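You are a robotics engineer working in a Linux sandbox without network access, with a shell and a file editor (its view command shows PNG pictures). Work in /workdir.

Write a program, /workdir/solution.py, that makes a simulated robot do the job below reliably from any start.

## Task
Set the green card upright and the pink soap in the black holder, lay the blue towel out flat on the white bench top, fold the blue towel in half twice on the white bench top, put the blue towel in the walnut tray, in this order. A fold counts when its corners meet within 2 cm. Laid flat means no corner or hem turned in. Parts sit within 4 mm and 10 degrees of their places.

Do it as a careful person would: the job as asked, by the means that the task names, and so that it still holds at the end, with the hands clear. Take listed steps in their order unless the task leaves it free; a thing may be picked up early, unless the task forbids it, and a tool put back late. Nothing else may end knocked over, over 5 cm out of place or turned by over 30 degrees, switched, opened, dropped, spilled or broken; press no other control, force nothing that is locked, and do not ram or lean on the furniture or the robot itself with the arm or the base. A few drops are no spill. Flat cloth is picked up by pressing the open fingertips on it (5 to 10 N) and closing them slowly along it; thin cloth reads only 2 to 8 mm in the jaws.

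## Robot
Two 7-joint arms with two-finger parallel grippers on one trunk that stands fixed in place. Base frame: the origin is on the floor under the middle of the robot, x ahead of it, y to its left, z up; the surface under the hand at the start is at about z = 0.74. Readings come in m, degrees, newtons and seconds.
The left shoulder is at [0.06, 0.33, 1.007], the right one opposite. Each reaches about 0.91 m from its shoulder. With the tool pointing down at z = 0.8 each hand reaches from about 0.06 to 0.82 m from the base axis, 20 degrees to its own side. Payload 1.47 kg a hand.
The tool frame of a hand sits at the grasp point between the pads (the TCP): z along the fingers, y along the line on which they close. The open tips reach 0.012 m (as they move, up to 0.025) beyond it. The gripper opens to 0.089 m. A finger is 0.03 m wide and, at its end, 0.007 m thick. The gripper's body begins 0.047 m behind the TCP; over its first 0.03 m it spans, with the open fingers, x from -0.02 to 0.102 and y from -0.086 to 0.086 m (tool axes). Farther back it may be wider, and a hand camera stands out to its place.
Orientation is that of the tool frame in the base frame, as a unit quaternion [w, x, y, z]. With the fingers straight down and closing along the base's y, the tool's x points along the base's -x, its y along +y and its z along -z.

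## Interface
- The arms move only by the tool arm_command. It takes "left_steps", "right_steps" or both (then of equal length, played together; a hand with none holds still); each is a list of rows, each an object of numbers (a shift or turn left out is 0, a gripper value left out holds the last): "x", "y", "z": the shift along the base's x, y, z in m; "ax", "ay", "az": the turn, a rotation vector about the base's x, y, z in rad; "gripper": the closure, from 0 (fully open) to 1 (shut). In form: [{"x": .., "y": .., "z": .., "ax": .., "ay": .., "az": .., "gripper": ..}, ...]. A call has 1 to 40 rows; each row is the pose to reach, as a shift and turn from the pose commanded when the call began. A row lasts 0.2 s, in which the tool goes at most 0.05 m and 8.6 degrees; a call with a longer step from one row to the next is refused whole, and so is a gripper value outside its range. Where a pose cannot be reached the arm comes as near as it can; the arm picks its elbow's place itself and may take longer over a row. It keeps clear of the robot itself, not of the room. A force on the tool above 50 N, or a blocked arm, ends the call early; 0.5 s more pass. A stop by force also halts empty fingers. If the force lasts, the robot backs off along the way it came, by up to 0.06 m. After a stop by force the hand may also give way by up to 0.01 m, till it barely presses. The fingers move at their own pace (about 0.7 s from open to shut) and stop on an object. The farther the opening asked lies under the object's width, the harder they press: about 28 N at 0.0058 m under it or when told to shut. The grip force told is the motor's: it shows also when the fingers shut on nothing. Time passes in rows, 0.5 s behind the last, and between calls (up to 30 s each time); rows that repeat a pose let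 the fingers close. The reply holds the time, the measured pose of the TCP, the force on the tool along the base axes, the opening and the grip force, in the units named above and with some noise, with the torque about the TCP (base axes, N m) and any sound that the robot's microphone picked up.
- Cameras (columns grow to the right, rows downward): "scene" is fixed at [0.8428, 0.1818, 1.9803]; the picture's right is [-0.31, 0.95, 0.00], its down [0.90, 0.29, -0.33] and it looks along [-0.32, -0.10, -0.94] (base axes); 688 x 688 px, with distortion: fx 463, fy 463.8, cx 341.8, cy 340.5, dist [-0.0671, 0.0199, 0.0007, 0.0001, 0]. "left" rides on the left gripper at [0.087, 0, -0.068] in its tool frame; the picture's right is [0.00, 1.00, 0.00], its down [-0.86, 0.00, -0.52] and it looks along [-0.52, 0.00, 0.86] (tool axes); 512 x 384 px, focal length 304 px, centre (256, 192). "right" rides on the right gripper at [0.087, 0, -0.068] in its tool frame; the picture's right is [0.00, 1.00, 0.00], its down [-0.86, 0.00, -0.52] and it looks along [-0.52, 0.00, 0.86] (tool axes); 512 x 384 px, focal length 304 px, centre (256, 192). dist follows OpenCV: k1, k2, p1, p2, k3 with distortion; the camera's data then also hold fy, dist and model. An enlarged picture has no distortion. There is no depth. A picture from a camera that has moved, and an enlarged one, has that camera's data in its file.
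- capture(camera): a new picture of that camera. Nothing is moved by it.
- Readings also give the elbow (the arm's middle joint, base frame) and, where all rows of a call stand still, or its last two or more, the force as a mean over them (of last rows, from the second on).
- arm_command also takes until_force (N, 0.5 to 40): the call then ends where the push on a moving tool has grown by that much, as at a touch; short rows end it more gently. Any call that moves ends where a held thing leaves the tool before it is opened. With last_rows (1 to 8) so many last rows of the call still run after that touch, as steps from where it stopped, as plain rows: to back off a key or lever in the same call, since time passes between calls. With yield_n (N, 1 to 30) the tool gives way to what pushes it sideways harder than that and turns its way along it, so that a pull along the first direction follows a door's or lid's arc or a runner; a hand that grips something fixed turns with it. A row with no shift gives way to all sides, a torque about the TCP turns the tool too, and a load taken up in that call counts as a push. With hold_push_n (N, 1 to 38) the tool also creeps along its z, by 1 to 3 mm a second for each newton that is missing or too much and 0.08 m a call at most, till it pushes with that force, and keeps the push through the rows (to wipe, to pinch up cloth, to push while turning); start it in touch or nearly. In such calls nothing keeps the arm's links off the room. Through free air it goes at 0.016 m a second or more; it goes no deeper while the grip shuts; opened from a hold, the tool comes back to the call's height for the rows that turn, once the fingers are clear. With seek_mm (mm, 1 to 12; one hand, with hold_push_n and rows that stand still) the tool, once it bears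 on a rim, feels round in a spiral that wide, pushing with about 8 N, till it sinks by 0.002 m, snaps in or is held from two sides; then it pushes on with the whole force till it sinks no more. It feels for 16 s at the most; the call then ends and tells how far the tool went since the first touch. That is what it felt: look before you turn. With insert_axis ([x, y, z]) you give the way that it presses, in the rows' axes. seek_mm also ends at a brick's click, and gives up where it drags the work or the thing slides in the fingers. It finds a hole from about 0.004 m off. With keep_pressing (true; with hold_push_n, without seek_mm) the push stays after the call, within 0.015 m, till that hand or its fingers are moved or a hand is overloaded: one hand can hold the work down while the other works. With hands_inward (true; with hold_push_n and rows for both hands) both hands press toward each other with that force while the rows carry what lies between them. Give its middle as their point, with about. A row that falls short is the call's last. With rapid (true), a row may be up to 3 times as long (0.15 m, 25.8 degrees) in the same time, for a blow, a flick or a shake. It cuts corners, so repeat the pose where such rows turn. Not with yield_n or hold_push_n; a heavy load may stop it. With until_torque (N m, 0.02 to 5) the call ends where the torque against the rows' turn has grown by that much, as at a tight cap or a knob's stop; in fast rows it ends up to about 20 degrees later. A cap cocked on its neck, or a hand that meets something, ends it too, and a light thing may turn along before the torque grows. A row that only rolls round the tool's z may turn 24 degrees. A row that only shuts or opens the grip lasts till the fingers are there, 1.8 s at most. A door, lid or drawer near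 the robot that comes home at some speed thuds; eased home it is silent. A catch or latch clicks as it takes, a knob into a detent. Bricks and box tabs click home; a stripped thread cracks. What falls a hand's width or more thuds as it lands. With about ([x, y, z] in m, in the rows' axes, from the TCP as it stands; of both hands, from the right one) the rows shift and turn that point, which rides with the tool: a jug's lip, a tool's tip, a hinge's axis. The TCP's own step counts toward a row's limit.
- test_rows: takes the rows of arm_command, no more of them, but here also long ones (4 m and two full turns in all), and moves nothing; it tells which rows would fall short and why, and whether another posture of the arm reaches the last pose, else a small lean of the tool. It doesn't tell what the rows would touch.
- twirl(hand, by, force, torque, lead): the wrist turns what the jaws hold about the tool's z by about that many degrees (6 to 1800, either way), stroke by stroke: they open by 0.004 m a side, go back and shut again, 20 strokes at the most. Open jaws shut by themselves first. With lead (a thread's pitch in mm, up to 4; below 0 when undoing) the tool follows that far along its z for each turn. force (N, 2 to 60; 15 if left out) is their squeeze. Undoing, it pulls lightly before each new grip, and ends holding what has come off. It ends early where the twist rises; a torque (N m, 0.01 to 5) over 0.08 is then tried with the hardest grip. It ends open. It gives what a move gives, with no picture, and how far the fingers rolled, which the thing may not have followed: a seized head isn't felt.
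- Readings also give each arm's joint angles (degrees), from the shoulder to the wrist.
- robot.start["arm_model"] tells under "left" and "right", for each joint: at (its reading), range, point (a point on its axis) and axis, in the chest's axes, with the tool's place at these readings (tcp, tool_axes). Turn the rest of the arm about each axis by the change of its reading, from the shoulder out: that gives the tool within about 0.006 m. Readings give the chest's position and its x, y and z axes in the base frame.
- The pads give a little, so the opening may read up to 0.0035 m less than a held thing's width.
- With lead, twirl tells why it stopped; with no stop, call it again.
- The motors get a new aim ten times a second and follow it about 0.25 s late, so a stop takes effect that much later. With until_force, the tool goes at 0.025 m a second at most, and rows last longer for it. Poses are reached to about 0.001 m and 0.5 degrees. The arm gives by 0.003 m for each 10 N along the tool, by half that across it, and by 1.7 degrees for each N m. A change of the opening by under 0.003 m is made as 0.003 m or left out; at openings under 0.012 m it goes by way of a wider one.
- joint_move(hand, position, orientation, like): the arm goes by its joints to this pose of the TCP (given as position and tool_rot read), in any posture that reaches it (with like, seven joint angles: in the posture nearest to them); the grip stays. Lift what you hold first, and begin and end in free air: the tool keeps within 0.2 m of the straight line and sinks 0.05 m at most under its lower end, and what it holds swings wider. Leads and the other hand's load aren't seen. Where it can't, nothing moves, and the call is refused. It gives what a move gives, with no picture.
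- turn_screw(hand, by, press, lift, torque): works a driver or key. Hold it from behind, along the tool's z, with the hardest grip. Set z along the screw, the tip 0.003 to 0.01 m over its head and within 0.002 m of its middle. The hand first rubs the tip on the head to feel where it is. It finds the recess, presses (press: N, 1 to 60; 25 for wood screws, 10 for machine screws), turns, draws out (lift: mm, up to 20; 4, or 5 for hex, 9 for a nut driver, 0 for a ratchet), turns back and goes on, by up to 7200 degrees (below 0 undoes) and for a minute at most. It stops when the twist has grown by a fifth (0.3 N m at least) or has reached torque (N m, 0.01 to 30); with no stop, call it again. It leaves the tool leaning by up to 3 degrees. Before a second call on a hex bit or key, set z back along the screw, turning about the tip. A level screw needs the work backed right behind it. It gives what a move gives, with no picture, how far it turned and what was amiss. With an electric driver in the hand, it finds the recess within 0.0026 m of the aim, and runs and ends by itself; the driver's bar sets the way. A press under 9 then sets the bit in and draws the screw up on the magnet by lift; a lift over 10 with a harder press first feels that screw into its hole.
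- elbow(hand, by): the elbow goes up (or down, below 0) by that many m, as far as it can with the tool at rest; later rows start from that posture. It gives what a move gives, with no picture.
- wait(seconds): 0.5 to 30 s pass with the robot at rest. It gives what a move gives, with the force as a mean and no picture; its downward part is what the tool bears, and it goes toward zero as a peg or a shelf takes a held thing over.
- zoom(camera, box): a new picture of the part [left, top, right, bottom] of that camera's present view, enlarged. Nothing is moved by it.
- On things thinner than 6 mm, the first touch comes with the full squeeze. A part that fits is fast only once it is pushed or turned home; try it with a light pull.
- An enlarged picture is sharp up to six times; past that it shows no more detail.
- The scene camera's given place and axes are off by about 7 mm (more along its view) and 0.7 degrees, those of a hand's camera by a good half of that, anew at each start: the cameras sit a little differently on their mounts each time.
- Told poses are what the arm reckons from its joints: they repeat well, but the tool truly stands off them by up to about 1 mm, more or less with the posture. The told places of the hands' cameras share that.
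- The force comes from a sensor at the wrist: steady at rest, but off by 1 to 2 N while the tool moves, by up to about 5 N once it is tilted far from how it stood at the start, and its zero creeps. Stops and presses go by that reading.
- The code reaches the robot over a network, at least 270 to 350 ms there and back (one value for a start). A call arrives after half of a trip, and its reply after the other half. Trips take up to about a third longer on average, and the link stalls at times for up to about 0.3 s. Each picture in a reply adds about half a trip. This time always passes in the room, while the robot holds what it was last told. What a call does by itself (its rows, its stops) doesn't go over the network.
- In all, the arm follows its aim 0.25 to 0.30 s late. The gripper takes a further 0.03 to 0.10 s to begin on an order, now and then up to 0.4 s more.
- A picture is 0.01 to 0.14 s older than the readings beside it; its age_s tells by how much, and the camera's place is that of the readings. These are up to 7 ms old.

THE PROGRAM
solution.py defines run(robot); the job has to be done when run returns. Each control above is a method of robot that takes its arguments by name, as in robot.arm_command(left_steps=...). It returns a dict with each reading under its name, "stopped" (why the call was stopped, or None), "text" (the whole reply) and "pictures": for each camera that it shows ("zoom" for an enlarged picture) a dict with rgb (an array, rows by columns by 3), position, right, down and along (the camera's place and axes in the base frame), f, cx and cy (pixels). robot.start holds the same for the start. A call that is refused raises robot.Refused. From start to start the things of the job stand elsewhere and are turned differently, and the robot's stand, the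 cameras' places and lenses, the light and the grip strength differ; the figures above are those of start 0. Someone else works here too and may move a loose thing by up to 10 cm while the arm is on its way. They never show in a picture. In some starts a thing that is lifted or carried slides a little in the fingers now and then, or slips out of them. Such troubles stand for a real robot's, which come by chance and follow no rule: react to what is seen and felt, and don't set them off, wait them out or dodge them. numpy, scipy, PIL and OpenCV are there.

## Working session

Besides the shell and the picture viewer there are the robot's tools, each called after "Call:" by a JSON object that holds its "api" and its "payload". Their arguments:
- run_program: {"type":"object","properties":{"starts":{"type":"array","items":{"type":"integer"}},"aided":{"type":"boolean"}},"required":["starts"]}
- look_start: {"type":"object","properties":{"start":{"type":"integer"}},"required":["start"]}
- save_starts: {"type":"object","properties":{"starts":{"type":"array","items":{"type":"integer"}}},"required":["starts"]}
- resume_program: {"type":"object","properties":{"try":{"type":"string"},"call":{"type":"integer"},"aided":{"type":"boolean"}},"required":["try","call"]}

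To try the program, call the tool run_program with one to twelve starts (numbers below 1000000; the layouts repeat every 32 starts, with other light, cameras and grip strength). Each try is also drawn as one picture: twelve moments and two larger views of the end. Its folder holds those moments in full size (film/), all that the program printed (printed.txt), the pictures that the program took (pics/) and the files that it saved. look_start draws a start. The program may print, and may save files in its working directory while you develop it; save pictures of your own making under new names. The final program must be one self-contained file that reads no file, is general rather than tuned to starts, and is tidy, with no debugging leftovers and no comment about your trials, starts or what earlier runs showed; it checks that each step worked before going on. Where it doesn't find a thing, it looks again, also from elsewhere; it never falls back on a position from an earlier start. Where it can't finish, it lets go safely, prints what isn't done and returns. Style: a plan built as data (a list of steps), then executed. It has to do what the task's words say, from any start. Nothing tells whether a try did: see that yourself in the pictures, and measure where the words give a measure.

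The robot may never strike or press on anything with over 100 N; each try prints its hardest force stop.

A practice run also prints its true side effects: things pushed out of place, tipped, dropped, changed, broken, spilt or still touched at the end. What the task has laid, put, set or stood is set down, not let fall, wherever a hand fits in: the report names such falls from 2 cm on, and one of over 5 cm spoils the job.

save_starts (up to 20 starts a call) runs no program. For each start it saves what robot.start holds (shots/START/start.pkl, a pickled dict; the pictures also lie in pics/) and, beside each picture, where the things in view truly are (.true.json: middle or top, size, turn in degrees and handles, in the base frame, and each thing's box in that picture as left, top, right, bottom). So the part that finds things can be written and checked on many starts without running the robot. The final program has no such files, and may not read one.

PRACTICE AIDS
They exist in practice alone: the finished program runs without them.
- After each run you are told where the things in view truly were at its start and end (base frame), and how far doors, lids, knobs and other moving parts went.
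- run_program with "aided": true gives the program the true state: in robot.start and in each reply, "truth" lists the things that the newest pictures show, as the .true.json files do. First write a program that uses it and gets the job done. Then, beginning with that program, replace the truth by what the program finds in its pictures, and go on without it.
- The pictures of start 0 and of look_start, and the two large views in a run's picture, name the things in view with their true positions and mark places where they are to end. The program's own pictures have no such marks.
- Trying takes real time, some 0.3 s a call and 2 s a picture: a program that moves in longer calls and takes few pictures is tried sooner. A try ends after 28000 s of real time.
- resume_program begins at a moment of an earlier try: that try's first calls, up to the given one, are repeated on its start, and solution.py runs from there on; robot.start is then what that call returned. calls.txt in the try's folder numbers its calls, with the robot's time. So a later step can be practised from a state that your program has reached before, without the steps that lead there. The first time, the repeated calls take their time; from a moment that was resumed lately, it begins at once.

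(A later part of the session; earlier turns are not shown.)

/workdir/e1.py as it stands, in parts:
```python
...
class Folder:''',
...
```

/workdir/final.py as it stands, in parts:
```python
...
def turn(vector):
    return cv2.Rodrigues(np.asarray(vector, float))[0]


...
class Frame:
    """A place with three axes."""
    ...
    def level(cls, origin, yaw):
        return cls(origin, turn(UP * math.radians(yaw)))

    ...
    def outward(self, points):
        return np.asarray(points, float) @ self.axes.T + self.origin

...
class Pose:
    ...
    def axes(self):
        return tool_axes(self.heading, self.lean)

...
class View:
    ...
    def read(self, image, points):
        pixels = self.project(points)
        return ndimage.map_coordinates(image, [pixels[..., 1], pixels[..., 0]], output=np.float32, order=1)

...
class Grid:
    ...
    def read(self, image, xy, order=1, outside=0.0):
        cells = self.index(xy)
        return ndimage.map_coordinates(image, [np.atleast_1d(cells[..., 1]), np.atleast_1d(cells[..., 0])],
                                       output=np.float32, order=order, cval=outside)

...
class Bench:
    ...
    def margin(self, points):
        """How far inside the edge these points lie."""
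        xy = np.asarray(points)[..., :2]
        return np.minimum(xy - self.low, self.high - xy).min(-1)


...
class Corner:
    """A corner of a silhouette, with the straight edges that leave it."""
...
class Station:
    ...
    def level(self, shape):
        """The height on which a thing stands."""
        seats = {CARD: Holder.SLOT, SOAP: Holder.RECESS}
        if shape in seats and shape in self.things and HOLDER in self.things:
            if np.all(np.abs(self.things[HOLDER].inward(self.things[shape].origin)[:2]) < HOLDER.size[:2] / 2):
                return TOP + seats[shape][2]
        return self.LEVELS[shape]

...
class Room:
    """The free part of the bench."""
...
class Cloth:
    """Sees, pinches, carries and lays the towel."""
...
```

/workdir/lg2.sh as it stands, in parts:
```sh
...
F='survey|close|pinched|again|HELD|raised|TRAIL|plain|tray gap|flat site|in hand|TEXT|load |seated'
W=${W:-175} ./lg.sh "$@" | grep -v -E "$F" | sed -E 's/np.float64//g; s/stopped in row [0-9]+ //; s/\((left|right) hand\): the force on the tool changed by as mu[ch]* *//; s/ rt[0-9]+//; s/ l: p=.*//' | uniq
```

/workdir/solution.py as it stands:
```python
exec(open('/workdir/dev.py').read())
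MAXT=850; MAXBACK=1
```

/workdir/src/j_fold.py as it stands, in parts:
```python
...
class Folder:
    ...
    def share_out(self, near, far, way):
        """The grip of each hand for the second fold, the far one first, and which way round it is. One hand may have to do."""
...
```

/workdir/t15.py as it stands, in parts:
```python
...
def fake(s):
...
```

```bash
cd /workdir && grep -l "share_out" t*.py; cat src/f_station.py | sed -n 1,192p
```

```text
t20.py
t46.py


# ---------------------------------------------------------------- the workplace

class Station:
    """The robot at the bench, with what it knows of the things there."""

    LEVELS = {HOLDER: TOP, CARD: TOP + 0.008, SOAP: TOP, TRAY: TOP}

    def __init__(self, robot):
        self.rig = Rig(robot)
        self.eyes = Eyes(self.rig, robot.start["pictures"])
        self.bench = Bench(self.eyes.whole["scene"])
        self.things, self.held, self.pinching, self.gauged = {}, self.rig.loads, {}, set()
        self.last_view = self.sighted = None
        self.clutter = self.heap = np.zeros((0, 2))

    def rest(self, hand, back=0.0):
        """A pose that leaves the view free and keeps off the walls."""
        side = 1 if hand == "left" else -1
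        y = float(np.clip(0.52 * side, self.bench.low[1] - 0.1, self.bench.high[1] - 0.02))
        position = np.array([0.30 - back if abs(y) > 0.48 else 0.34 - back / 2, y, 1.0 + back])
        busy = hand in self.held or hand in self.pinching
        return Pose(position, self.rig.chain[hand].azimuth(position), opening=None if busy else 0.04)

    def park(self, hands=HANDS, back=0.0):
        goals = {h: self.rest(h, back) for h in hands if self.rig.miss(h, self.rest(h, back)) > 0.4}
        if goals:
            self.rig.move({h: self.rig.route(h, goal, TOP + 0.14)[::2] for h, goal in goals.items()})
        for hand, goal in goals.items():
            if self.rig.miss(hand, goal) > 0.4 or abs(self.rig.joints(hand)[2]) > 25 and goal.opening:
                self.rig.unwind(hand, goal)

    def prepare(self):
        """Parks the arms, looks the bench over and gauges the hand cameras."""
        for hand in HANDS:
            self.rig.unwind(hand, self.rest(hand))
        view = self.eyes.look("scene")
        self.bench = Bench(view)
        self.eyes.balance("scene", view, self.level_points(self.bench.low, self.bench.high))
        self.survey()
        for hand in sorted(set(HANDS) - self.gauged):
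            self.gauge(hand)

    def ready(self):
        return len(self.gauged) == len(HANDS)

    @staticmethod
    def level_points(low, high, count=30):
        return np.array([(x, y, TOP) for x, y in product(*np.linspace(low, high, count).T)])

    def survey(self):
        """Finds the things, the towel and whatever else stands on the bench, with the scene camera."""
        self.park()
        found, clutter, heap = {}, [], []
        for start in (0.0, 0.58):
            low = self.bench.low + [0.0, start]
            view = self.eyes.look("scene", self.level_points(low, low + [0.62, 0.81], 2))
            for shape in set(self.LEVELS) - {load for load, _ in self.held.values()}:
                frame = shape.find(view, self.level(shape), self.bench)
                if frame and (shape not in found or view.inside(view.project(shape.corners(frame))).all()):
                    found[shape] = frame
            grid = Grid(low, low + [0.69, 0.81], 0.006)
            cloth = grid.from_above(view, TOP + 0.01, blueness(view))[0] > 0.5
            cloth = ndimage.binary_opening(cloth, iterations=3)
            odd = np.maximum(darkness(view), np.hypot(view.red, view.blue) / 0.3).astype(np.float32)
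            odd = (grid.from_above(view, TOP + 0.02, odd)[0] > 0.5) & ~ndimage.binary_dilation(cloth, iterations=3)
            clutter.append(grid.places(ndimage.binary_opening(ndimage.binary_closing(odd))))
            heap.append(grid.places(cloth))
        log('  survey', {s.name[-4:]: (f.origin[:2] * 1000).round().astype(int).tolist() for s, f in found.items()})  # DEV
        self.things.update(found)
        self.clutter, self.heap = np.vstack(clutter), np.vstack(heap)
        if self.sighted and HOLDER in found:
            self.align(found[HOLDER], self.sighted)
        self.sighted = None
        self.clutter = self.clutter[self.bench.margin(self.clutter) > 0.03]
        for shape in set(self.things) - {CARD}:
            local = self.things[shape].inward(np.insert(self.clutter, 2, TOP, axis=1))[:, :2]
            self.clutter = self.clutter[np.any(np.abs(local) > shape.size[:2] / 2 + 0.022, axis=1)]

    def align(self, seen, measured):
        """Shifts the scene camera, and all that it told, so that it agrees with a hand camera."""
        shift = at_height(measured.origin - seen.origin, 0.0)
        if np.linalg.norm(self.eyes.offset["scene"] + shift) < 0.05:
            self.eyes.offset["scene"] = self.eyes.offset["scene"] + shift
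            self.things = {shape: Frame(frame.origin + shift, frame.axes) for shape, frame in self.things.items()}
            self.bench.low, self.clutter, self.heap = (xy + shift[:2] for xy in (self.bench.low, self.clutter, self.heap))

    def obstacles(self, but=()):
        """Points on everything hard that stands on the bench."""
        points = [shape.points(frame) for shape, frame in self.things.items() if shape not in but]
        return np.vstack(points + [np.insert(self.clutter, 2, TOP + z, axis=1) for z in (0.02, 0.07)])

    def free_spots(self, hand, room, but=()):
        """Places in easy reach with that much bare bench around them, the nearest to the hand first."""
        spots = self.level_points(self.bench.low, self.bench.high, 60)[:, :2]
        taken = np.vstack([self.obstacles(but)[:, :2], self.heap])
        space = np.minimum(KDTree(taken).query(spots)[0], self.bench.margin(spots))
        if TRAY in self.things:
            space[np.linalg.norm(spots - self.things[TRAY].origin[:2], axis=1) < 0.15] = 0.0
        reach = np.linalg.norm(spots - self.rig.chain[hand].shoulder[:2], axis=1)
        cost = 20 * np.maximum(room - space, 0) + 20 * np.maximum(np.abs(reach - 0.48) - 0.21, 0)
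        return spots[np.argsort(cost + np.linalg.norm(spots - self.rig.position(hand)[:2], axis=1))]

    def gauge(self, hand):
        for attempt, spot in enumerate(self.free_spots(hand, 0.11)[:120:30]):
            heading = self.rig.chain[hand].azimuth(spot) + 40 * attempt
            pose = Pose(at_height(spot + 0.02 * direction(heading), TOP + 0.035), heading, opening=MAX_OPENING)
            self.rig.travel({hand: self.rig.leaning(hand, pose)})
            view = self.eyes.look(hand)
            if self.eyes.gauge(hand, view):
                self.eyes.balance(hand, view, self.level_points(spot - 0.05, spot + 0.05))
                self.gauged.add(hand)
                return self.park([hand])
        raise Trouble(f"the {hand} camera does not see its fingertips")

    def level(self, shape):
        """The height on which a thing stands."""
        seats = {CARD: Holder.SLOT, SOAP: Holder.RECESS}
        if shape in seats and shape in self.things and HOLDER in self.things:
            if np.all(np.abs(self.things[HOLDER].inward(self.things[shape].origin)[:2]) < HOLDER.size[:2] / 2):
                return TOP + seats[shape][2]
        return self.LEVELS[shape]

    def sight(self, hand, shape):
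        """Looks for a thing with a hand's camera, first closely and then widely."""
        last = self.things.get(shape)
        for part in [shape.corners(last, 0.03), None] if last else [None]:
            view = self.last_view = self.eyes.look(hand, part)
            if hand in self.held:
                load, grip = self.held[hand]
                view.hide(load.corners(self.rig.tool(hand) @ grip, 0.002))
            frame = shape.find(view, self.level(shape), self.bench, last)
            if frame:
                return frame
        return None

    def search(self, shape):
        """Looks for a thing again: with the arms further back, then from above with each hand."""
        others = dict(self.things)
        others.pop(shape, None)
        for back in (0.0, 0.1):
            self.park(back=back)
            for low in self.level_points(self.bench.low, self.bench.low + [0.2, 0.9], 2)[:, :2].tolist() + [None]:
                part = None if low is None else self.level_points(low, np.add(low, 0.5), 2)
                frame = shape.find(self.eyes.look("scene", part), self.LEVELS[shape], self.bench)
                if frame:
                    self.things = {**others, shape: frame}
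                    return
        self.things = others
        for y in np.linspace(self.bench.high[1] - 0.25, self.bench.low[1] + 0.25, 5):
            hand = "left" if y > 0 else "right"
            self.park([other(hand)])
            pose = Pose((self.bench.low[0] + 0.1, y, 1.05), 180.0 if y > 0 else -180.0)
            pose = pose.but(heading=self.rig.chain[hand].azimuth(pose.position) + 160 * np.sign(y))
            self.rig.move({hand: self.rig.route(hand, self.rig.leaning(hand, pose), 1.0)})
            frame = self.sight(hand, shape)
            if frame:
                self.things[shape] = frame
                return
        raise Trouble(f"the {shape.name} is not to be seen")

    def look_again(self, shape):
        """Follows a thing that may have been moved."""
        last = self.where(shape)
        view = self.eyes.look("scene", shape.corners(last, 0.11))
        self.things[shape] = shape.find(view, self.level(shape), self.bench, last) or last
        log('  again', shape.name, ((self.things[shape].origin - last.origin) * 1000).round(), self.things[shape] is last)  # DEV

    def where(self, shape):
        if shape not in self.things:
            self.search(shape)
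        return self.things[shape]

    def home_in(self, hand, shape, hover):
        """Hovers over a thing till the hand's camera finds it where it was expected."""
        for _ in range(6):
            expected = self.where(shape)
            self.park([other(hand)])
            self.rig.travel({hand: hover(expected)}, TOP + 0.15)
            frame = self.sight(hand, shape)
            if not frame:
                del self.things[shape]
                continue
            if not self.eyes.offset["scene"].any():
                self.align(expected, frame)
            self.things[shape] = frame
            self.sighted = frame if shape is HOLDER else None
            swing = abs(wrap(frame.yaw - expected.yaw, shape.period))
            if np.linalg.norm(frame.origin - expected.origin) < 0.008 and swing < 4:
                return frame
        raise Trouble(f"the {shape.name} does not stay in view")
```

```bash
cd /workdir && cat t46.py; sed -n 1,30p t44.py; python3 - <<'EOF'
import cv2,glob,numpy as np
ims=[cv2.imread(glob.glob(f'shots/{s}/pics/*scene.png')[0]) for s in (29,8)]
cv2.imwrite('v/a.png',np.hstack(ims))
EOF
```

```text
exec(open('/workdir/t15.py').read().split("if __name__")[0])
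st=fake(29); c=Cloth(st); F=Folder(c); R=Room(st); print(st.bench.low)
for yaw in (15,0):
  for x,y in ((0.45,-0.37),(0.45,-0.33),(0.43,-0.30),(0.43,-0.27),(0.42,-0.24)):
    T=Frame.level((x,y,TOP),yaw)
    K=lambda p,e: Corner(T.outward((*p,0))[:2],[T.axes[:2,:2]@x for x in e])
    L=[]
    def log(*a): L.append(a)
    F.share_out(K((0.005,-0.15),[(1,0),(0,1)]),K((0.22,-0.15),[(-1,0),(0,1)]),T.axes[:2,1])
    o=L[-1][1]; sp=[R.grid.read(R.space,T.outward([(x,y,0) for x in np.linspace(0,0.22,8)])[:,:2]).min() for y in (0.1475,-0.15)]
    p=T.outward((0.03,-0.13,0))[:2]
    print(yaw,x,y,'f2 %.1f'%o[0],o[1][0][0],o[2],'room L %.3f R %.3f'%(*sp,),'reach %.3f'%np.linalg.norm(p-R.shoulders['left']))
exec(open('/workdir/t15.py').read().split("if __name__")[0])
ims=[]
for s in map(int,sys.argv[1:]):
    st=fake(s); c=Cloth(st); S=Spreader(c); S.choose_site(); im,P=canvas(st,380)
    cv2.polylines(im,[P(rect(S.site.origin,(0.44,0.295),S.site.yaw))],True,(255,100,0),2); cv2.putText(im,str(s),(5,20),0,0.7,(0,0,0),2); ims.append(im)
ims+=[ims[0]*0]*(-len(ims)%3); cv2.imwrite('v/a.png',np.vstack([np.hstack(ims[i:i+3]) for i in range(0,len(ims),3)]))
```

View /workdir/v/a.png

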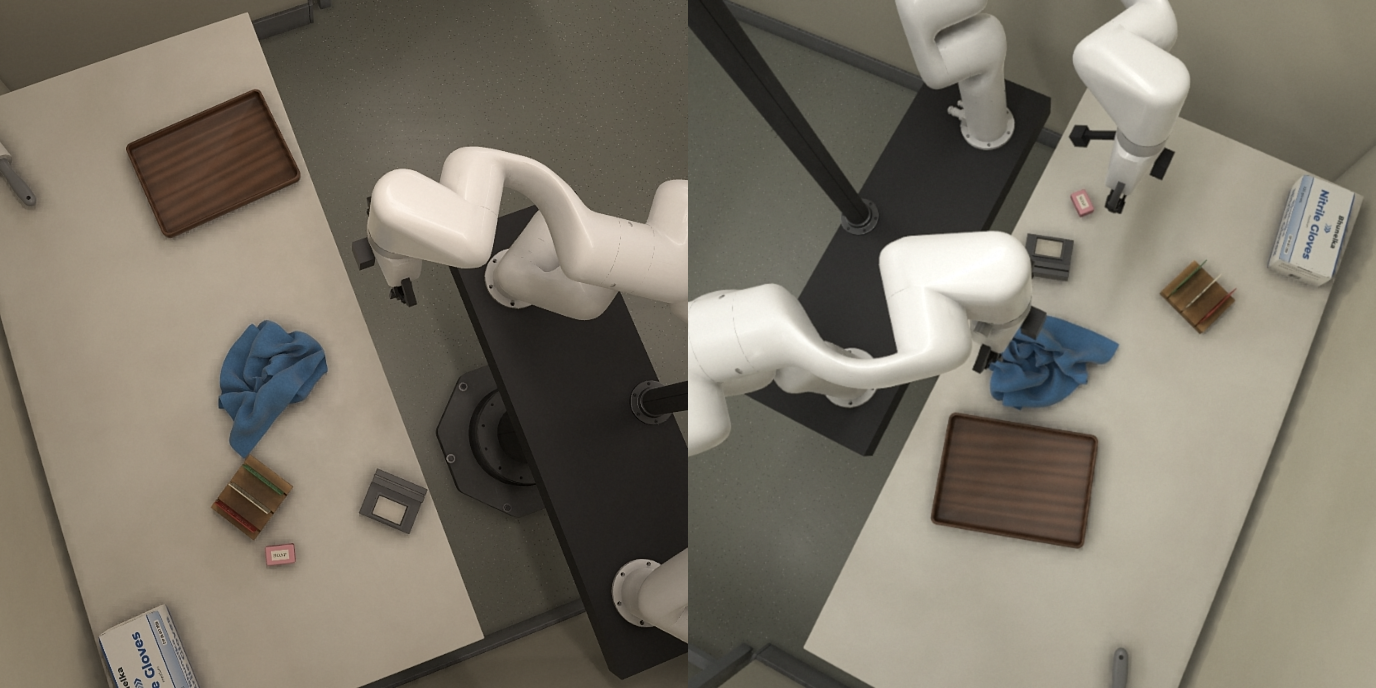

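```bash
cd /workdir && cat > t54.py <<'EOF'
exec(open('/workdir/t15.py').read().split("if __name__")[0])
import time
for s in map(int,sys.argv[1:]):
  st=fake(s); c=Cloth(st); F=Folder(c); R=Room(st); print(s,st.bench.low)
  out=[]
  for yaw in (-45,-30,-15,0,15,30):
    patch=np.array(list(product(np.linspace(0,0.22,8),np.linspace(-0.18,0.165,9))))
    ax=turn(UP*math.radians(yaw))[:2,:2]
    C=np.array(list(product(np.arange(0.3,0.66,0.02),np.arange(-0.5,0.5,0.02))))
    pts=C[:,None]+patch@ax.T
    ok=(R.grid.read(R.space,pts).min(1)>0.012)&(R.bench.margin(pts).min(1)>0.02)
    C=C[ok]
    if not len(C): continue
    for x,y in C[np.argsort(np.linalg.norm(C-(0.36,0.06),axis=1))[[0,3,8][:1+(len(C)>3)+(len(C)>8)]]]:
      T=Frame.level((x,y,TOP),yaw)
      K=lambda p,e: Corner(T.outward((*p,0))[:2],[T.axes[:2,:2]@x for x in e])
      L=[]
      def log(*a): L.append(a)
      t=time.time(); F.share_out(K((0.005,-0.15),[(1,0),(0,1)]),K((0.22,-0.15),[(-1,0),(0,1)]),T.axes[:2,1])
      print(yaw,round(x,2),round(y,2),L[-1][1],round(time.time()-t,1))
EOF
python3 t54.py 29 8 2>&1 | sed 's/np.float64//'
```

```text
29 [ 0.384 -1.095]
-45 0.54 -0.3 [((16.8), {'right': (0.022,), 'left': (8, -20)}, {'right': 180, 'left': 0})] 1.0
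-45 0.56 -0.32 [((26.4), {'right': (0.045,)}, {'right': 180})] 1.0
-45 0.62 -0.3 [((26.8), {'right': (0.045,)}, {'right': 180})] 1.1
-30 0.5 -0.3 [((17.2), {'right': (0.022,), 'left': (0, -40)}, {'right': 180, 'left': 0})] 0.9
-30 0.52 -0.32 [((26.2), {'right': (0.045,)}, {'right': 180})] 1.0
-30 0.5 -0.36 [((26.2), {'right': (0.045,)}, {'right': 180})] 1.1
-15 0.46 -0.32 [((26.1), {'right': (0.045,)}, {'right': 180})] 1.0
-15 0.46 -0.34 [((26.1), {'right': (0.045,)}, {'right': 180})] 1.0
-15 0.48 -0.36 [((26.1), {'right': (0.045,)}, {'right': 180})] 1.1
0 0.42 -0.34 [((26.1), {'right': (0.045,)}, {'right': 180})] 0.9
0 0.48 -0.36 [((26.1), {'right': (0.045,)}, {'right': 180})] 1.0
0 0.48 -0.38 [((26.1), {'right': (0.045,)}, {'right': 180})] 1.0
15 0.46 -0.36 [((26.2), {'right': (0.045,)}, {'right': 180})] 0.9
15 0.48 -0.4 [((26.2), {'right': (0.045,)}, {'right': 180})] 1.0
15 0.52 -0.42 [((26.4), {'right': (0.045,)}, {'right': 180})] 1.1
30 0.5 -0.38 [((26.3), {'right': (0.045,)}, {'right': 180})] 1.0
30 0.5 -0.42 [((26.4), {'right': (0.045,)}, {'right': 180})] 1.1
30 0.5 -0.46 [((26.7), {'right': (0.045,)}, {'right': 180})] 1.1
8 [ 0.234 -0.845]
-45 0.4 0.04 [((6.1), {'left': (0.022,), 'right': (0, 0)}, {'left': 180, 'right': 180})] 0.5
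-45 0.4 0.4 [((9.9), {'right': (0.022,), 'left': (0, 0)}, {'right': 180, 'left': 180})] 0.6
-45 0.6 -0.5 [((27.1), {'right': (0.045,)}, {'right': 180})] 1.4
-30 0.4 0.36 [((12.4), {'left': (0.022,), 'right': (0, 0)}, {'left': 180, 'right': 180})] 0.6
-30 0.38 0.38 [((13.5), {'left': (0.022,), 'right': (0, 0)}, {'left': 180, 'right': 180})] 0.6
-15 0.36 0.36 [((10.9), {'left': (0.022,), 'right': (0, 0)}, {'left': 180, 'right': 180})] 0.6
-15 0.64 -0.48 [((30.4), {'right': (0.045,)}, {'right': 180})] 1.5
0 0.62 -0.1 [((29.0), {'right': (0.045,)}, {'right': 180})] 0.9
0 0.64 -0.16 [((29.4), {'right': (0.045,)}, {'right': 180})] 1.1
15 0.58 -0.14 [((27.0), {'right': (0.045,)}, {'right': 180})] 1.0
15 0.62 -0.14 [((29.4), {'right': (0.045,)}, {'right': 180})] 0.9
15 0.6 -0.2 [((27.4), {'right': (0.045,)}, {'right': 180})] 1.1
30 0.6 -0.2 [((29.2), {'right': (0.045,)}, {'right': 180})] 1.0
30 0.6 -0.22 [((29.1), {'right': (0.045,)}, {'right': 180})] 1.0
```

```bash
cd /workdir && grep -A22 "second fold" runs/137_start93/log.txt | cut -c1-220 | head -40; grep -A14 "second fold.*0.045" runs/136_start72/log.txt | cut -c1-220; grep -l "0.045,)}" runs/*/log.txt; grep -l "one_hand" runs/*/*.py 2>/dev/null | head; sed -i 's/for yaw in (-45,-30,-15,0,15,30):/for yaw in (-105,-90,-75,-60,60,75,90):/' t54.py;  python3 t54.py 29 8 2>&1 | sed 's/np.float64//'
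```

```text
  second fold [(np.float64(26.2), {'right': (0.045,)}, {'right': 180})]
  close 211 right doubt 5.6 moved [-0.  1.] #0 d2.7
[476.0 rt794] pinched lean [14]  l: p=[0.34 0.27 1.  ] F=[-0.6 -0.2 -0.2] o=0.0396 r: p=[ 0.655 -0.452  0.745] F=[ 0.1 -1.9  8. ] o=0.007
  close 215 right doubt 5.7 moved [-1.  7.] #2 d3.9
  OVER rel [[-7, 11], [-13, -57], [-24, -34]] z [6, 13, 48, 79] hands [[-50, -52], [-161, 524]] seen [-9.0, 14.0] base [639.0, -189.0] [0.0044, 0.0396]
  layers 220 right est [[22, 38], [14, 51], [14, 51]] 53.0 | true [[-6, 11], [-27, 8], [-26, -18]] SPREAD 34.8 top err [4, -24]
  overhang 16.1 [-12.9 -55.5] [9.2 0. ]
  survey {'tray': [567, -783], 'lder': [451, -5], 'soap': [466, 6]}
FAILED fold the blue towel in half again
[490 rt819] look 224 area 0.27 open 0.29 | 0.1 #3 d197 | 0.8 #0 d135 | 5.8 #0 d166
  sides [144.6 215.6 154.5 213.9] filled 1.106 yaw 17 [ 0.552 -0.292]
[490 rt819] TRUE layers [[0, 0], [-6, 11], [-27, 8], [-26, -17]] z [6, 10, 15, 50] # [1, 2, 3, 0] SPREAD 34.8 open 0.29 top 0.79
  plain False
[490 rt820] look 225 area 0.28 open 0.29 | 0.2 #3 d198 | 0.8 #0 d135 | 6.0 #0 d166
  flat? [-148. -220. -138. -222. -262. -265.] 0.985 1.109
[490 rt820] TRUE layers [[0, 0], [-6, 11], [-27, 8], [-26, -17]] z [6, 10, 15, 50] # [1, 2, 3, 0] SPREAD 34.8 open 0.29 top 0.79
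[490 rt820] CK 225 STEP 3 lay the blue towel out flat
  flat site 2.77 [ 0.65 -0.35] 15
  tray gap 0.1281264940810095
[490 rt823] look 226 area 0.27 open 0.29 | 0.2 #3 d197 | 0.9 #0 d135 | 6.0 #0 d166
  layers 227 scene est [[17, 41], [11, 52], [9, 53]] 53.8 | true [[-6, 11], [-27, 8], [-26, -17]] SPREAD 34.8 top err [8, -31]
[508.5 rt842] pinched lean [0]  l: p=[0.34 0.27 1.  ] F=[ 0.1  0.  -0.1] o=0.0396 r: p=[ 0.625 -0.271  0.756] F=[0.3 0.1 4.7] o=0.0044
  HELD r #0 d44 o4.4
  second fold [(np.float64(28.8), {'right': (0.045,)}, {'right': 180})]
  close 372 right doubt 3.1 moved [-6.  1.] #3 d2.5
[835.9 rt2002] pinched lean [14]  l: p=[0.3   0.511 1.   ] F=[-0.8  0.1  0.6] o=0.04 r: p=[ 0.743 -0.23   0.744] F=[-1.5 -1.   7.4] o=0.0096
  close 376 right doubt 4.2 moved [3. 3.] #1 d2.4
  OVER rel [[-14, -8], [1, -78], [-9, -88]] z [3, 11, 70, 81] hands [[-42, -72], [-697, 304]] seen [1.0, -6.0] base [868.0, 5.0] [0.0091, 0.04]
  layers 381 right est [[2, 29], [-9, 49], [-18, 52]] 55.2 | true [[-15, -8], [-8, -2], [12, -31]] SPREAD 35.5 top err [-4, -23]
  overhang 5.5
[851 rt2033] look 383 area 0.28 open 0.29 | 0.3 #0 d125 | 0.8 #2 d204 | 1.1 #0 d192 | 5.1 #2 d248
  layers 384 scene est [[56, -25], [36, -1], [34, 0]] 60.8 | true [[-16, -7], [-8, -2], [10, -31]] SPREAD 35.5 top err [-49, 26]
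[851 rt2034] lag -0.4 layers [[0, 0], [-16, -7], [-8, -2], [10, -31]] z [3, 11, 21, 33] # [1, 2, 3, 0] SPREAD 35.5 open 0.29 top 0.785
  survey {'lder': [328, 87], 'soap': [323, 102], 'tray': [474, -373]}
[851 rt2038] look 387 area 0.28 open 0.29 | 0.2 #0 d125 | 1.1 #0 d192 | 1.5 #2 d204 | 4.9 #2 d248
  sides [146.  220.7 148.4 213.7] filled 1.136 yaw -15 [ 0.745 -0.045]
[851 rt2038] TRUE layers [[0, 0], [-16, -7], [-8, -2], [10, -31]] z [3, 11, 21, 33] # [1, 2, 3, 0] SPREAD 35.5 open 0.29 top 0.785
  plain False
runs/136_start72/log.txt
runs/137_start93/log.txt
runs/115_start57/solution.py
runs/116_start57/solution.py
29 [ 0.384 -1.095]
-105 0.64 -0.2 [((14.3), {'right': (0.022,), 'left': (0, 0)}, {'right': 180, 'left': 180})] 0.8
-105 0.64 -0.26 [((27.1), {'right': (0.045,)}, {'right': 180})] 1.0
-105 0.64 -0.36 [((26.9), {'right': (0.045,)}, {'right': 180})] 1.1
-90 0.6 -0.2 [((9.5), {'right': (0.022,), 'left': (0, 0)}, {'right': 180, 'left': 180})] 0.7
-90 0.62 -0.22 [((13.3), {'right': (0.022,), 'left': (0, 0)}, {'right': 180, 'left': 180})] 0.9
-90 0.6 -0.26 [((16.8), {'right': (0.022,), 'left': (0, 0)}, {'right': 180, 'left': 180})] 0.9
-75 0.58 -0.22 [((9.7), {'right': (0.022,), 'left': (0, -20)}, {'right': 180, 'left': 180})] 0.9
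-75 0.62 -0.22 [((12.2), {'right': (0.022,), 'left': (0, 0)}, {'right': 180, 'left': 180})] 1.0
-75 0.6 -0.26 [((16.0), {'right': (0.022,), 'left': (0, -20)}, {'right': 180, 'left': 180})] 1.0
-60 0.58 -0.26 [((12.1), {'right': (0.022,), 'left': (16, 0)}, {'right': 180, 'left': 0})] 1.0
-60 0.62 -0.24 [((14.6), {'right': (0.022,), 'left': (0, 0)}, {'right': 180, 'left': 0})] 1.0
-60 0.62 -0.26 [((18.5), {'right': (0.022,), 'left': (8, 0)}, {'right': 180, 'left': 0})] 1.0
60 0.56 -0.4 [((31.8), {'right': (0.045,)}, {'right': 180})] 1.1
60 0.58 -0.42 [((48.0), {'right': (0.045,)}, {'right': 180})] 1.2
60 0.6 -0.44 [((98.5), {'right': (0.045,)}, {'right': 180})] 1.3
75 0.58 -0.4 [((70.6), {'right': (0.045,)}, {'right': 180})] 1.2
75 0.62 -0.42 [((157.3), {'right': (0.045,)}, {'right': 180})] 1.3
75 0.58 -0.46 [((98.1), {'right': (0.045,)}, {'right': 180})] 1.3
90 0.58 -0.42 [((67.7), {'right': (0.045,)}, {'right': 180})] 1.1
90 0.58 -0.44 [((68.3), {'right': (0.045,)}, {'right': 180})] 1.1
90 0.6 -0.46 [((108.7), {'right': (0.045,)}, {'right': 180})] 1.3
8 [ 0.234 -0.845]
-105 0.58 0.02 [((4.1), {'right': (0.022,), 'left': (0, 0)}, {'right': 180, 'left': 180})] 0.5
-105 0.6 0.08 [((4.1), {'right': (0.022,), 'left': (0, 0)}, {'right': 180, 'left': 180})] 0.6
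-105 0.62 0.02 [((4.3), {'right': (0.022,), 'left': (0, 0)}, {'right': 180, 'left': 180})] 0.6
-90 0.5 0.02 [((4.2), {'right': (0.022,), 'left': (0, 0)}, {'right': 180, 'left': 180})] 0.6
-90 0.56 0.04 [((4.1), {'right': (0.022,), 'left': (0, 0)}, {'right': 180, 'left': 180})] 0.6
-90 0.6 0.04 [((4.1), {'right': (0.022,), 'left': (0, 0)}, {'right': 180, 'left': 180})] 0.6
-75 0.44 0.04 [((4.2), {'right': (0.022,), 'left': (0, 0)}, {'right': 180, 'left': 180})] 0.6
-75 0.46 0.04 [((4.2), {'right': (0.022,), 'left': (0, 0)}, {'right': 180, 'left': 180})] 0.6
-75 0.48 0.0 [((4.2), {'right': (0.022,), 'left': (0, 0)}, {'right': 180, 'left': 180})] 0.6
-60 0.42 0.04 [((5.3), {'right': (0.022,), 'left': (0, -20)}, {'right': 180, 'left': 180})] 0.6
-60 0.44 0.42 [((8.6), {'right': (0.022,), 'left': (0, 0)}, {'right': 180, 'left': 180})] 0.6
-60 0.48 0.44 [((13.8), {'right': (0.022,), 'left': (0, 0)}, {'right': 180, 'left': 180})] 0.7
60 0.4 0.24 [((6.3), {'left': (0.022,), 'right': (0, -40)}, {'left': 180, 'right': 180})] 0.8
60 0.5 -0.14 [((27.1), {'right': (0.045,)}, {'right': 180})] 0.6
60 0.54 -0.16 [((29.1), {'right': (0.045,)}, {'right': 180})] 0.6
75 0.42 0.26 [((10.1), {'left': (0.022,), 'right': (16, -40)}, {'left': 180, 'right': 0})] 1.1
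75 0.52 -0.16 [((28.7), {'right': (0.045,)}, {'right': 180})] 0.7
75 0.56 -0.16 [((34.7), {'right': (0.045,)}, {'right': 180})] 0.8
90 0.42 0.24 [((7.7), {'left': (0.022,), 'right': (0, -40)}, {'left': 180, 'right': 0})] 0.9
90 0.42 0.26 [((8.5), {'left': (0.022,), 'right': (0, -40)}, {'left': 180, 'right': 0})] 0.9
90 0.42 0.28 [((9.5), {'left': (0.022,), 'right': (0, -40)}, {'left': 180, 'right': 0})] 0.8
```

```bash
cd /workdir && cat solution.py && sed -i 's/MAXT=850/MAXT=800/' solution.py
```

```text
exec(open('/workdir/dev.py').read())
MAXT=850; MAXBACK=1
```

Call:
{"api": "run_program", "payload": {"starts": [129,131,132,133,137,138,143,146,148,149,150,151], "aided": true}}

```text
start 129: the program ran to its end; ended at 543 s after 244 calls; force stops 0; side effects: none; picture: runs/138_start129/film.png
truly, at the start (base frame, m): black holder middle [0.336, 0.272, 0.755], turned 38.0 degrees; green card middle [0.522, 0.369, 0.783], turned -124.0 degrees; pink soap middle [0.322, 0.44, 0.749], turned 140.0 degrees; blue towel middle [0.432, 0.089, 0.759], its own corners [[0.373, 0.058, 0.743], [0.498, 0.003, 0.743], [0.502, 0.258, 0.743], [0.304, 0.058, 0.758]], 32% lying open; white bench top top [0.579, 0.05, 0.74], turned -90.0 degrees; tray top [0.486, -0.335, 0.745], turned -113.0 degrees; cream card middle [0.556, 0.346, 0.783], turned -124.0 degrees; red card middle [0.591, 0.322, 0.783], turned -124.0 degrees; oak card rack middle [0.556, 0.346, 0.751], turned -124.0 degrees
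truly, at the end (base frame, m): black holder middle [0.336, 0.272, 0.755], turned 38.0 degrees; green card middle [0.316, 0.298, 0.791], turned -142.0 degrees; pink soap middle [0.346, 0.259, 0.765], turned 38.0 degrees; blue towel middle [0.481, -0.337, 0.759], its own corners [[0.599, -0.323, 0.771], [0.604, -0.313, 0.748], [0.603, -0.316, 0.754], [0.605, -0.316, 0.769]], 26% lying open; white bench top top [0.579, 0.05, 0.74], turned -90.0 degrees; tray top [0.486, -0.335, 0.745], turned -113.0 degrees; walnut tray middle [0.486, -0.335, 0.752], turned -113.0 degrees; cream card middle [0.556, 0.346, 0.783], turned -124.0 degrees; oak card rack middle [0.556, 0.346, 0.751], turned -124.0 degrees; red card middle [0.591, 0.322, 0.783], turned -124.0 degrees

start 131: the program ran to its end; ended at 552 s after 252 calls; force stops 0; side effects: none; picture: runs/138_start131/film.png
truly, at the start (base frame, m): black holder middle [0.313, 0.413, 0.755], turned -81.0 degrees; green card middle [0.54, 0.301, 0.783], turned -61.0 degrees; pink soap middle [0.234, 0.146, 0.749], turned -107.0 degrees; blue towel middle [0.361, 0.008, 0.759], its own corners [[0.292, -0.026, 0.743], [0.428, -0.079, 0.743], [0.383, 0.181, 0.744], [0.25, -0.053, 0.768]], 30% lying open; white bench top top [0.529, 0.0, 0.74], turned -90.0 degrees; tray top [0.513, -0.349, 0.745], turned -76.0 degrees; cream card middle [0.577, 0.321, 0.783], turned -61.0 degrees; red card middle [0.613, 0.341, 0.783], turned -61.0 degrees; oak card rack middle [0.577, 0.321, 0.751], turned -61.0 degrees; walnut tray middle [0.513, -0.349, 0.752], turned -76.0 degrees
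truly, at the end (base frame, m): black holder middle [0.313, 0.413, 0.755], turned -81.0 degrees; green card middle [0.346, 0.419, 0.791], turned 100.0 degrees; pink soap middle [0.296, 0.411, 0.765], turned -80.0 degrees; blue towel middle [0.509, -0.338, 0.758], its own corners [[0.595, -0.244, 0.749], [0.595, -0.251, 0.771], [0.595, -0.242, 0.764], [0.594, -0.245, 0.755]], 26% lying open; white bench top top [0.529, 0.0, 0.74], turned -90.0 degrees; tray top [0.513, -0.349, 0.745], turned -76.0 degrees; walnut tray middle [0.513, -0.349, 0.752], turned -76.0 degrees; cream card middle [0.574, 0.32, 0.783], turned -61.0 degrees; red card middle [0.613, 0.341, 0.783], turned -61.0 degrees; oak card rack middle [0.576, 0.321, 0.751], turned -61.0 degrees

start 132: the program ran to its end; ended at 938 s after 407 calls; force stops 0; side effects: none; picture: runs/138_start132/film.png
truly, at the start (base frame, m): black holder middle [0.35, 0.365, 0.755], turned -153.0 degrees; green card middle [0.486, 0.259, 0.783], turned -98.0 degrees; pink soap middle [0.306, 0.221, 0.749], turned 26.0 degrees; blue towel middle [0.392, -0.006, 0.76], its own corners [[0.325, -0.021, 0.744], [0.435, -0.109, 0.743], [0.494, 0.117, 0.743], [0.263, 0.015, 0.752]], 31% lying open; white bench top top [0.579, -0.05, 0.74], turned -90.0 degrees; tray top [0.445, -0.401, 0.745], turned -100.0 degrees; cream card middle [0.527, 0.253, 0.783], turned -98.0 degrees; red card middle [0.569, 0.247, 0.783], turned -98.0 degrees; oak card rack middle [0.527, 0.253, 0.751], turned -98.0 degrees; walnut tray middle [0.445, -0.401, 0.752], turned -100.0 degrees
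truly, at the end (base frame, m): black holder middle [0.35, 0.365, 0.755], turned -154.0 degrees; green card middle [0.363, 0.337, 0.791], turned 26.0 degrees; pink soap middle [0.342, 0.382, 0.765], turned -154.0 degrees; blue towel middle [0.563, -0.058, 0.743], its own corners [[0.343, -0.201, 0.745], [0.342, 0.095, 0.744], [0.783, 0.084, 0.743], [0.779, -0.211, 0.743]], 100% lying open; white bench top top [0.579, -0.05, 0.74], turned -90.0 degrees; tray top [0.457, -0.363, 0.745], turned -102.0 degrees; walnut tray middle [0.457, -0.363, 0.752], turned -102.0 degrees; cream card middle [0.525, 0.253, 0.783], turned -98.0 degrees; oak card rack middle [0.527, 0.253, 0.751], turned -98.0 degrees

start 133: the program ran to its end; ended at 546 s after 241 calls; force stops 0; side effects: none; picture: runs/138_start133/film.png
truly, at the start (base frame, m): black holder middle [0.378, 0.298, 0.755], turned 55.0 degrees; green card middle [0.508, 0.414, 0.783], turned -103.0 degrees; pink soap middle [0.405, 0.423, 0.749], turned -99.0 degrees; blue towel middle [0.479, 0.009, 0.759], its own corners [[0.418, -0.01, 0.743], [0.527, -0.092, 0.743], [0.576, 0.16, 0.744], [0.36, 0.003, 0.758]], 32% lying open; white bench top top [0.629, 0.0, 0.74], turned -90.0 degrees; tray top [0.528, -0.333, 0.745], turned -70.0 degrees; cream card middle [0.548, 0.405, 0.783], turned -103.0 degrees; red card middle [0.589, 0.395, 0.783], turned -103.0 degrees; oak card rack middle [0.548, 0.405, 0.751], turned -103.0 degrees; walnut tray middle [0.528, -0.333, 0.752], turned -70.0 degrees
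truly, at the end (base frame, m): black holder middle [0.377, 0.298, 0.755], turned 55.0 degrees; green card middle [0.351, 0.317, 0.791], turned -125.0 degrees; pink soap middle [0.392, 0.288, 0.765], turned -126.0 degrees; blue towel middle [0.531, -0.349, 0.759], its own corners [[0.603, -0.244, 0.765], [0.601, -0.247, 0.754], [0.599, -0.244, 0.748], [0.607, -0.256, 0.775]], 26% lying open; white bench top top [0.629, 0.0, 0.74], turned -90.0 degrees; tray top [0.528, -0.333, 0.745], turned -70.0 degrees; cream card middle [0.548, 0.405, 0.783], turned -104.0 degrees; oak card rack middle [0.548, 0.405, 0.751], turned -104.0 degrees; red card middle [0.589, 0.395, 0.783], turned -104.0 degrees; walnut tray middle [0.528, -0.333, 0.752], turned -70.0 degrees

start 137: the program ran to its end; ended at 382 s after 205 calls; force stops 0; side effects: none; picture: runs/138_start137/film.png
truly, at the start (base frame, m): black holder middle [0.455, 0.616, 0.755], turned -88.0 degrees; green card middle [0.721, 0.648, 0.783], turned -125.0 degrees; pink soap middle [0.482, 0.729, 0.749], turned -147.0 degrees; blue towel middle [0.595, 0.305, 0.762], its own corners [[0.529, 0.284, 0.743], [0.642, 0.208, 0.743], [0.679, 0.441, 0.743], [0.498, 0.257, 0.777]], 27% lying open; white bench top top [0.679, 0.3, 0.74], turned -90.0 degrees; tray top [0.526, -0.005, 0.745], turned -98.0 degrees; walnut tray middle [0.526, -0.005, 0.752], turned -98.0 degrees
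truly, at the end (base frame, m): black holder middle [0.453, 0.618, 0.755], turned -94.0 degrees; green card middle [0.485, 0.616, 0.791], turned -95.0 degrees; pink soap middle [0.482, 0.729, 0.749], turned -147.0 degrees; blue towel middle [0.595, 0.305, 0.762], its own corners [[0.529, 0.284, 0.743], [0.642, 0.208, 0.743], [0.679, 0.441, 0.743], [0.498, 0.257, 0.777]], 27% lying open; white bench top top [0.679, 0.3, 0.74], turned -90.0 degrees; tray top [0.526, -0.005, 0.745], turned -98.0 degrees
trouble: the card does not come free of what it stands in
trouble: the card does not come free of what it stands in
not done: set the green card upright in the black holder
not done: set the pink soap in the black holder
not done: lay the blue towel out flat
not done: fold the blue towel in half
not done: fold the blue towel in half again
not done: put the blue towel in the walnut tray

start 138: the program ran to its end; ended at 834 s after 364 calls; force stops 0; side effects: none; picture: runs/138_start138/film.png
truly, at the start (base frame, m): black holder middle [0.339, 0.468, 0.755], turned 61.0 degrees; green card middle [0.531, 0.525, 0.783], turned -64.0 degrees; pink soap middle [0.423, 0.604, 0.749], turned 17.0 degrees; blue towel middle [0.423, 0.202, 0.761], its own corners [[0.353, 0.198, 0.743], [0.456, 0.102, 0.743], [0.519, 0.346, 0.744], [0.304, 0.182, 0.767]], 29% lying open; white bench top top [0.579, 0.2, 0.74], turned -90.0 degrees; tray top [0.475, -0.134, 0.745], turned -87.0 degrees; cream card middle [0.569, 0.543, 0.783], turned -64.0 degrees; walnut tray middle [0.475, -0.134, 0.752], turned -87.0 degrees; red card middle [0.607, 0.562, 0.783], turned -64.0 degrees; oak card rack middle [0.569, 0.543, 0.751], turned -64.0 degrees
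truly, at the end (base frame, m): black holder middle [0.339, 0.468, 0.755], turned 61.0 degrees; green card middle [0.312, 0.484, 0.791], turned 61.0 degrees; pink soap middle [0.356, 0.459, 0.765], turned -119.0 degrees; blue towel middle [0.526, 0.185, 0.746], its own corners [[0.647, 0.324, 0.743], [0.617, 0.029, 0.743], [0.616, 0.03, 0.757], [0.645, 0.32, 0.752]], 52% lying open; white bench top top [0.579, 0.2, 0.74], turned -90.0 degrees; tray top [0.463, -0.131, 0.745], turned -86.0 degrees; cream card middle [0.569, 0.543, 0.783], turned -64.0 degrees; oak card rack middle [0.569, 0.543, 0.751], turned -64.0 degrees; red card middle [0.607, 0.562, 0.783], turned -64.0 degrees
trouble: the pink soap does not sit well in the hand
trouble: the pink soap is not in the hand

start 143: the program ran to its end; ended at 331 s after 168 calls; force stops 0; side effects: none; picture: runs/138_start143/film.png
truly, at the start (base frame, m): black holder middle [0.345, 0.397, 0.755], turned 141.0 degrees; green card middle [0.589, 0.218, 0.783], turned -63.0 degrees; pink soap middle [0.436, 0.248, 0.749], turned -141.0 degrees; blue towel middle [0.459, -0.059, 0.758], its own corners [[0.389, -0.075, 0.743], [0.501, -0.161, 0.743], [0.582, 0.084, 0.744], [0.327, -0.037, 0.751]], 34% lying open; white bench top top [0.579, -0.05, 0.74], turned -90.0 degrees; tray top [0.525, -0.443, 0.745], turned -76.0 degrees; cream card middle [0.626, 0.237, 0.783], turned -63.0 degrees; red card middle [0.664, 0.256, 0.783], turned -63.0 degrees; oak card rack middle [0.626, 0.237, 0.751], turned -63.0 degrees
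truly, at the end (base frame, m): black holder middle [0.345, 0.397, 0.755], turned 141.0 degrees; green card middle [0.324, 0.371, 0.791], turned -39.0 degrees; pink soap middle [0.357, 0.411, 0.765], turned -39.0 degrees; blue towel middle [0.529, -0.446, 0.759], its own corners [[0.616, -0.348, 0.764], [0.611, -0.352, 0.755], [0.608, -0.354, 0.748], [0.616, -0.358, 0.772]], 26% lying open; white bench top top [0.579, -0.05, 0.74], turned -90.0 degrees; tray top [0.525, -0.443, 0.745], turned -76.0 degrees; walnut tray middle [0.525, -0.443, 0.752], turned -76.0 degrees

start 146: the program ran to its end; ended at 687 s after 315 calls; force stops 0; side effects: none; picture: runs/138_start146/film.png
truly, at the start (base frame, m): black holder middle [0.375, 0.327, 0.755], turned 20.0 degrees; green card middle [0.586, 0.4, 0.783], turned -118.0 degrees; pink soap middle [0.393, 0.44, 0.749], turned 114.0 degrees; blue towel middle [0.482, 0.09, 0.761], its own corners [[0.405, 0.053, 0.743], [0.551, 0.006, 0.743], [0.531, 0.248, 0.743], [0.359, 0.046, 0.762]], 28% lying open; white bench top top [0.629, 0.0, 0.74], turned -90.0 degrees; tray top [0.511, -0.291, 0.745], turned -63.0 degrees; cream card middle [0.623, 0.38, 0.783], turned -118.0 degrees; red card middle [0.66, 0.36, 0.783], turned -118.0 degrees; oak card rack middle [0.623, 0.38, 0.751], turned -118.0 degrees; walnut tray middle [0.511, -0.291, 0.752], turned -63.0 degrees
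truly, at the end (base frame, m): black holder middle [0.375, 0.326, 0.755], turned 20.0 degrees; green card middle [0.365, 0.357, 0.791], turned -160.0 degrees; pink soap middle [0.382, 0.31, 0.765], turned 20.0 degrees; blue towel middle [0.52, -0.3, 0.758], its own corners [[0.597, -0.199, 0.767], [0.582, -0.193, 0.748], [0.585, -0.191, 0.754], [0.587, -0.19, 0.768]], 26% lying open; white bench top top [0.629, 0.0, 0.74], turned -90.0 degrees; tray top [0.511, -0.291, 0.745], turned -63.0 degrees; walnut tray middle [0.511, -0.291, 0.752], turned -63.0 degrees; cream card middle [0.623, 0.38, 0.783], turned -118.0 degrees; oak card rack middle [0.623, 0.38, 0.751], turned -118.0 degrees
trouble: the pink soap is not in the hand

start 148: the program ran to its end; ended at 733 s after 321 calls; force stops 0; side effects: none; picture: runs/138_start148/film.png
truly, at the start (base frame, m): black holder middle [0.561, 0.403, 0.755], turned -7.0 degrees; green card middle [0.711, 0.18, 0.783], turned -61.0 degrees; pink soap middle [0.618, 0.18, 0.749], turned 106.0 degrees; blue towel middle [0.609, -0.021, 0.759], its own corners [[0.548, -0.031, 0.743], [0.651, -0.124, 0.743], [0.712, 0.13, 0.744], [0.472, 0.008, 0.743]], 34% lying open; white bench top top [0.729, -0.1, 0.74], turned -90.0 degrees; tray top [0.643, -0.368, 0.745], turned -74.0 degrees; walnut tray middle [0.643, -0.368, 0.752], turned -74.0 degrees; cream card middle [0.747, 0.201, 0.783], turned -61.0 degrees; oak card rack middle [0.747, 0.201, 0.751], turned -61.0 degrees
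truly, at the end (base frame, m): black holder middle [0.561, 0.402, 0.755], turned -7.0 degrees; green card middle [0.564, 0.434, 0.791], turned -8.0 degrees; pink soap middle [0.56, 0.385, 0.765], turned -7.0 degrees; blue towel middle [0.66, -0.408, 0.759], its own corners [[0.733, -0.31, 0.749], [0.741, -0.316, 0.767], [0.74, -0.308, 0.762], [0.737, -0.31, 0.756]], 26% lying open; white bench top top [0.729, -0.1, 0.74], turned -90.0 degrees; tray top [0.652, -0.4, 0.745], turned -73.0 degrees
trouble: the fingers met something beside the pink soap

start 149: the program ran to its end; ended at 418 s after 237 calls; force stops 0; side effects: none; picture: runs/138_start149/film.png
truly, at the start (base frame, m): black holder middle [0.497, 0.413, 0.755], turned 102.0 degrees; green card middle [0.674, 0.528, 0.783], turned -103.0 degrees; pink soap middle [0.446, 0.559, 0.749], turned -146.0 degrees; blue towel middle [0.51, 0.19, 0.759], its own corners [[0.441, 0.167, 0.743], [0.568, 0.096, 0.743], [0.601, 0.348, 0.744], [0.383, 0.176, 0.746]], 32% lying open; white bench top top [0.679, 0.15, 0.74], turned -90.0 degrees; tray top [0.571, -0.239, 0.745], turned -77.0 degrees; cream card middle [0.714, 0.519, 0.783], turned -103.0 degrees; walnut tray middle [0.571, -0.239, 0.752], turned -77.0 degrees; oak card rack middle [0.714, 0.519, 0.751], turned -103.0 degrees; red card middle [0.755, 0.509, 0.783], turned -103.0 degrees
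truly, at the end (base frame, m): black holder middle [0.497, 0.412, 0.755], turned 95.0 degrees; green card middle [0.466, 0.41, 0.791], turned -84.0 degrees; pink soap middle [0.446, 0.559, 0.749], turned -146.0 degrees; blue towel middle [0.51, 0.19, 0.759], its own corners [[0.441, 0.167, 0.743], [0.568, 0.096, 0.743], [0.601, 0.348, 0.744], [0.383, 0.176, 0.746]], 32% lying open; white bench top top [0.679, 0.15, 0.74], turned -90.0 degrees; tray top [0.571, -0.239, 0.745], turned -77.0 degrees
not done: set the green card upright in the black holder
not done: set the pink soap in the black holder
not done: lay the blue towel out flat
not done: fold the blue towel in half
not done: fold the blue towel in half again
not done: put the blue towel in the walnut tray

start 150: the program ran to its end; ended at 625 s after 274 calls; force stops 0; side effects: none; picture: runs/138_start150/film.png
truly, at the start (base frame, m): black holder middle [0.385, 0.413, 0.755], turned 68.0 degrees; green card middle [0.526, 0.255, 0.783], turned -102.0 degrees; pink soap middle [0.335, 0.137, 0.749], turned -36.0 degrees; blue towel middle [0.483, -0.024, 0.76], its own corners [[0.405, -0.02, 0.743], [0.497, -0.136, 0.743], [0.624, 0.091, 0.744], [0.389, -0.034, 0.769]], 31% lying open; white bench top top [0.579, -0.05, 0.74], turned -90.0 degrees; tray top [0.501, -0.422, 0.745], turned -62.0 degrees; cream card middle [0.567, 0.246, 0.783], turned -102.0 degrees; red card middle [0.608, 0.237, 0.783], turned -102.0 degrees; oak card rack middle [0.567, 0.246, 0.751], turned -102.0 degrees; walnut tray middle [0.501, -0.422, 0.752], turned -62.0 degrees
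truly, at the end (base frame, m): black holder middle [0.385, 0.413, 0.755], turned 68.0 degrees; green card middle [0.355, 0.426, 0.791], turned -112.0 degrees; pink soap middle [0.403, 0.407, 0.765], turned -112.0 degrees; blue towel middle [0.5, -0.447, 0.76], its own corners [[0.556, -0.337, 0.765], [0.55, -0.335, 0.754], [0.552, -0.332, 0.748], [0.557, -0.346, 0.769]], 24% lying open; white bench top top [0.579, -0.05, 0.74], turned -90.0 degrees; tray top [0.501, -0.422, 0.745], turned -62.0 degrees; walnut tray middle [0.501, -0.422, 0.752], turned -62.0 degrees

start 151: the program ran to its end; ended at 483 s after 214 calls; force stops 0; side effects: none; picture: runs/138_start151/film.png
truly, at the start (base frame, m): black holder middle [0.476, 0.195, 0.755], turned 91.0 degrees; green card middle [0.741, 0.34, 0.783], turned -118.0 degrees; pink soap middle [0.646, 0.25, 0.749], turned 80.0 degrees; blue towel middle [0.544, 0.013, 0.759], its own corners [[0.487, -0.016, 0.743], [0.609, -0.079, 0.743], [0.618, 0.184, 0.743], [0.417, -0.016, 0.747]], 33% lying open; white bench top top [0.729, 0.0, 0.74], turned -90.0 degrees; tray top [0.611, -0.344, 0.745], turned -95.0 degrees; walnut tray middle [0.611, -0.344, 0.752], turned -95.0 degrees
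truly, at the end (base frame, m): black holder middle [0.477, 0.195, 0.755], turned 91.0 degrees; green card middle [0.445, 0.197, 0.791], turned 91.0 degrees; pink soap middle [0.494, 0.195, 0.765], turned 91.0 degrees; blue towel middle [0.613, -0.357, 0.759], its own corners [[0.717, -0.29, 0.755], [0.724, -0.287, 0.764], [0.722, -0.304, 0.77], [0.716, -0.286, 0.749]], 25% lying open; white bench top top [0.729, 0.0, 0.74], turned -90.0 degrees; tray top [0.613, -0.344, 0.745], turned -95.0 degrees
```

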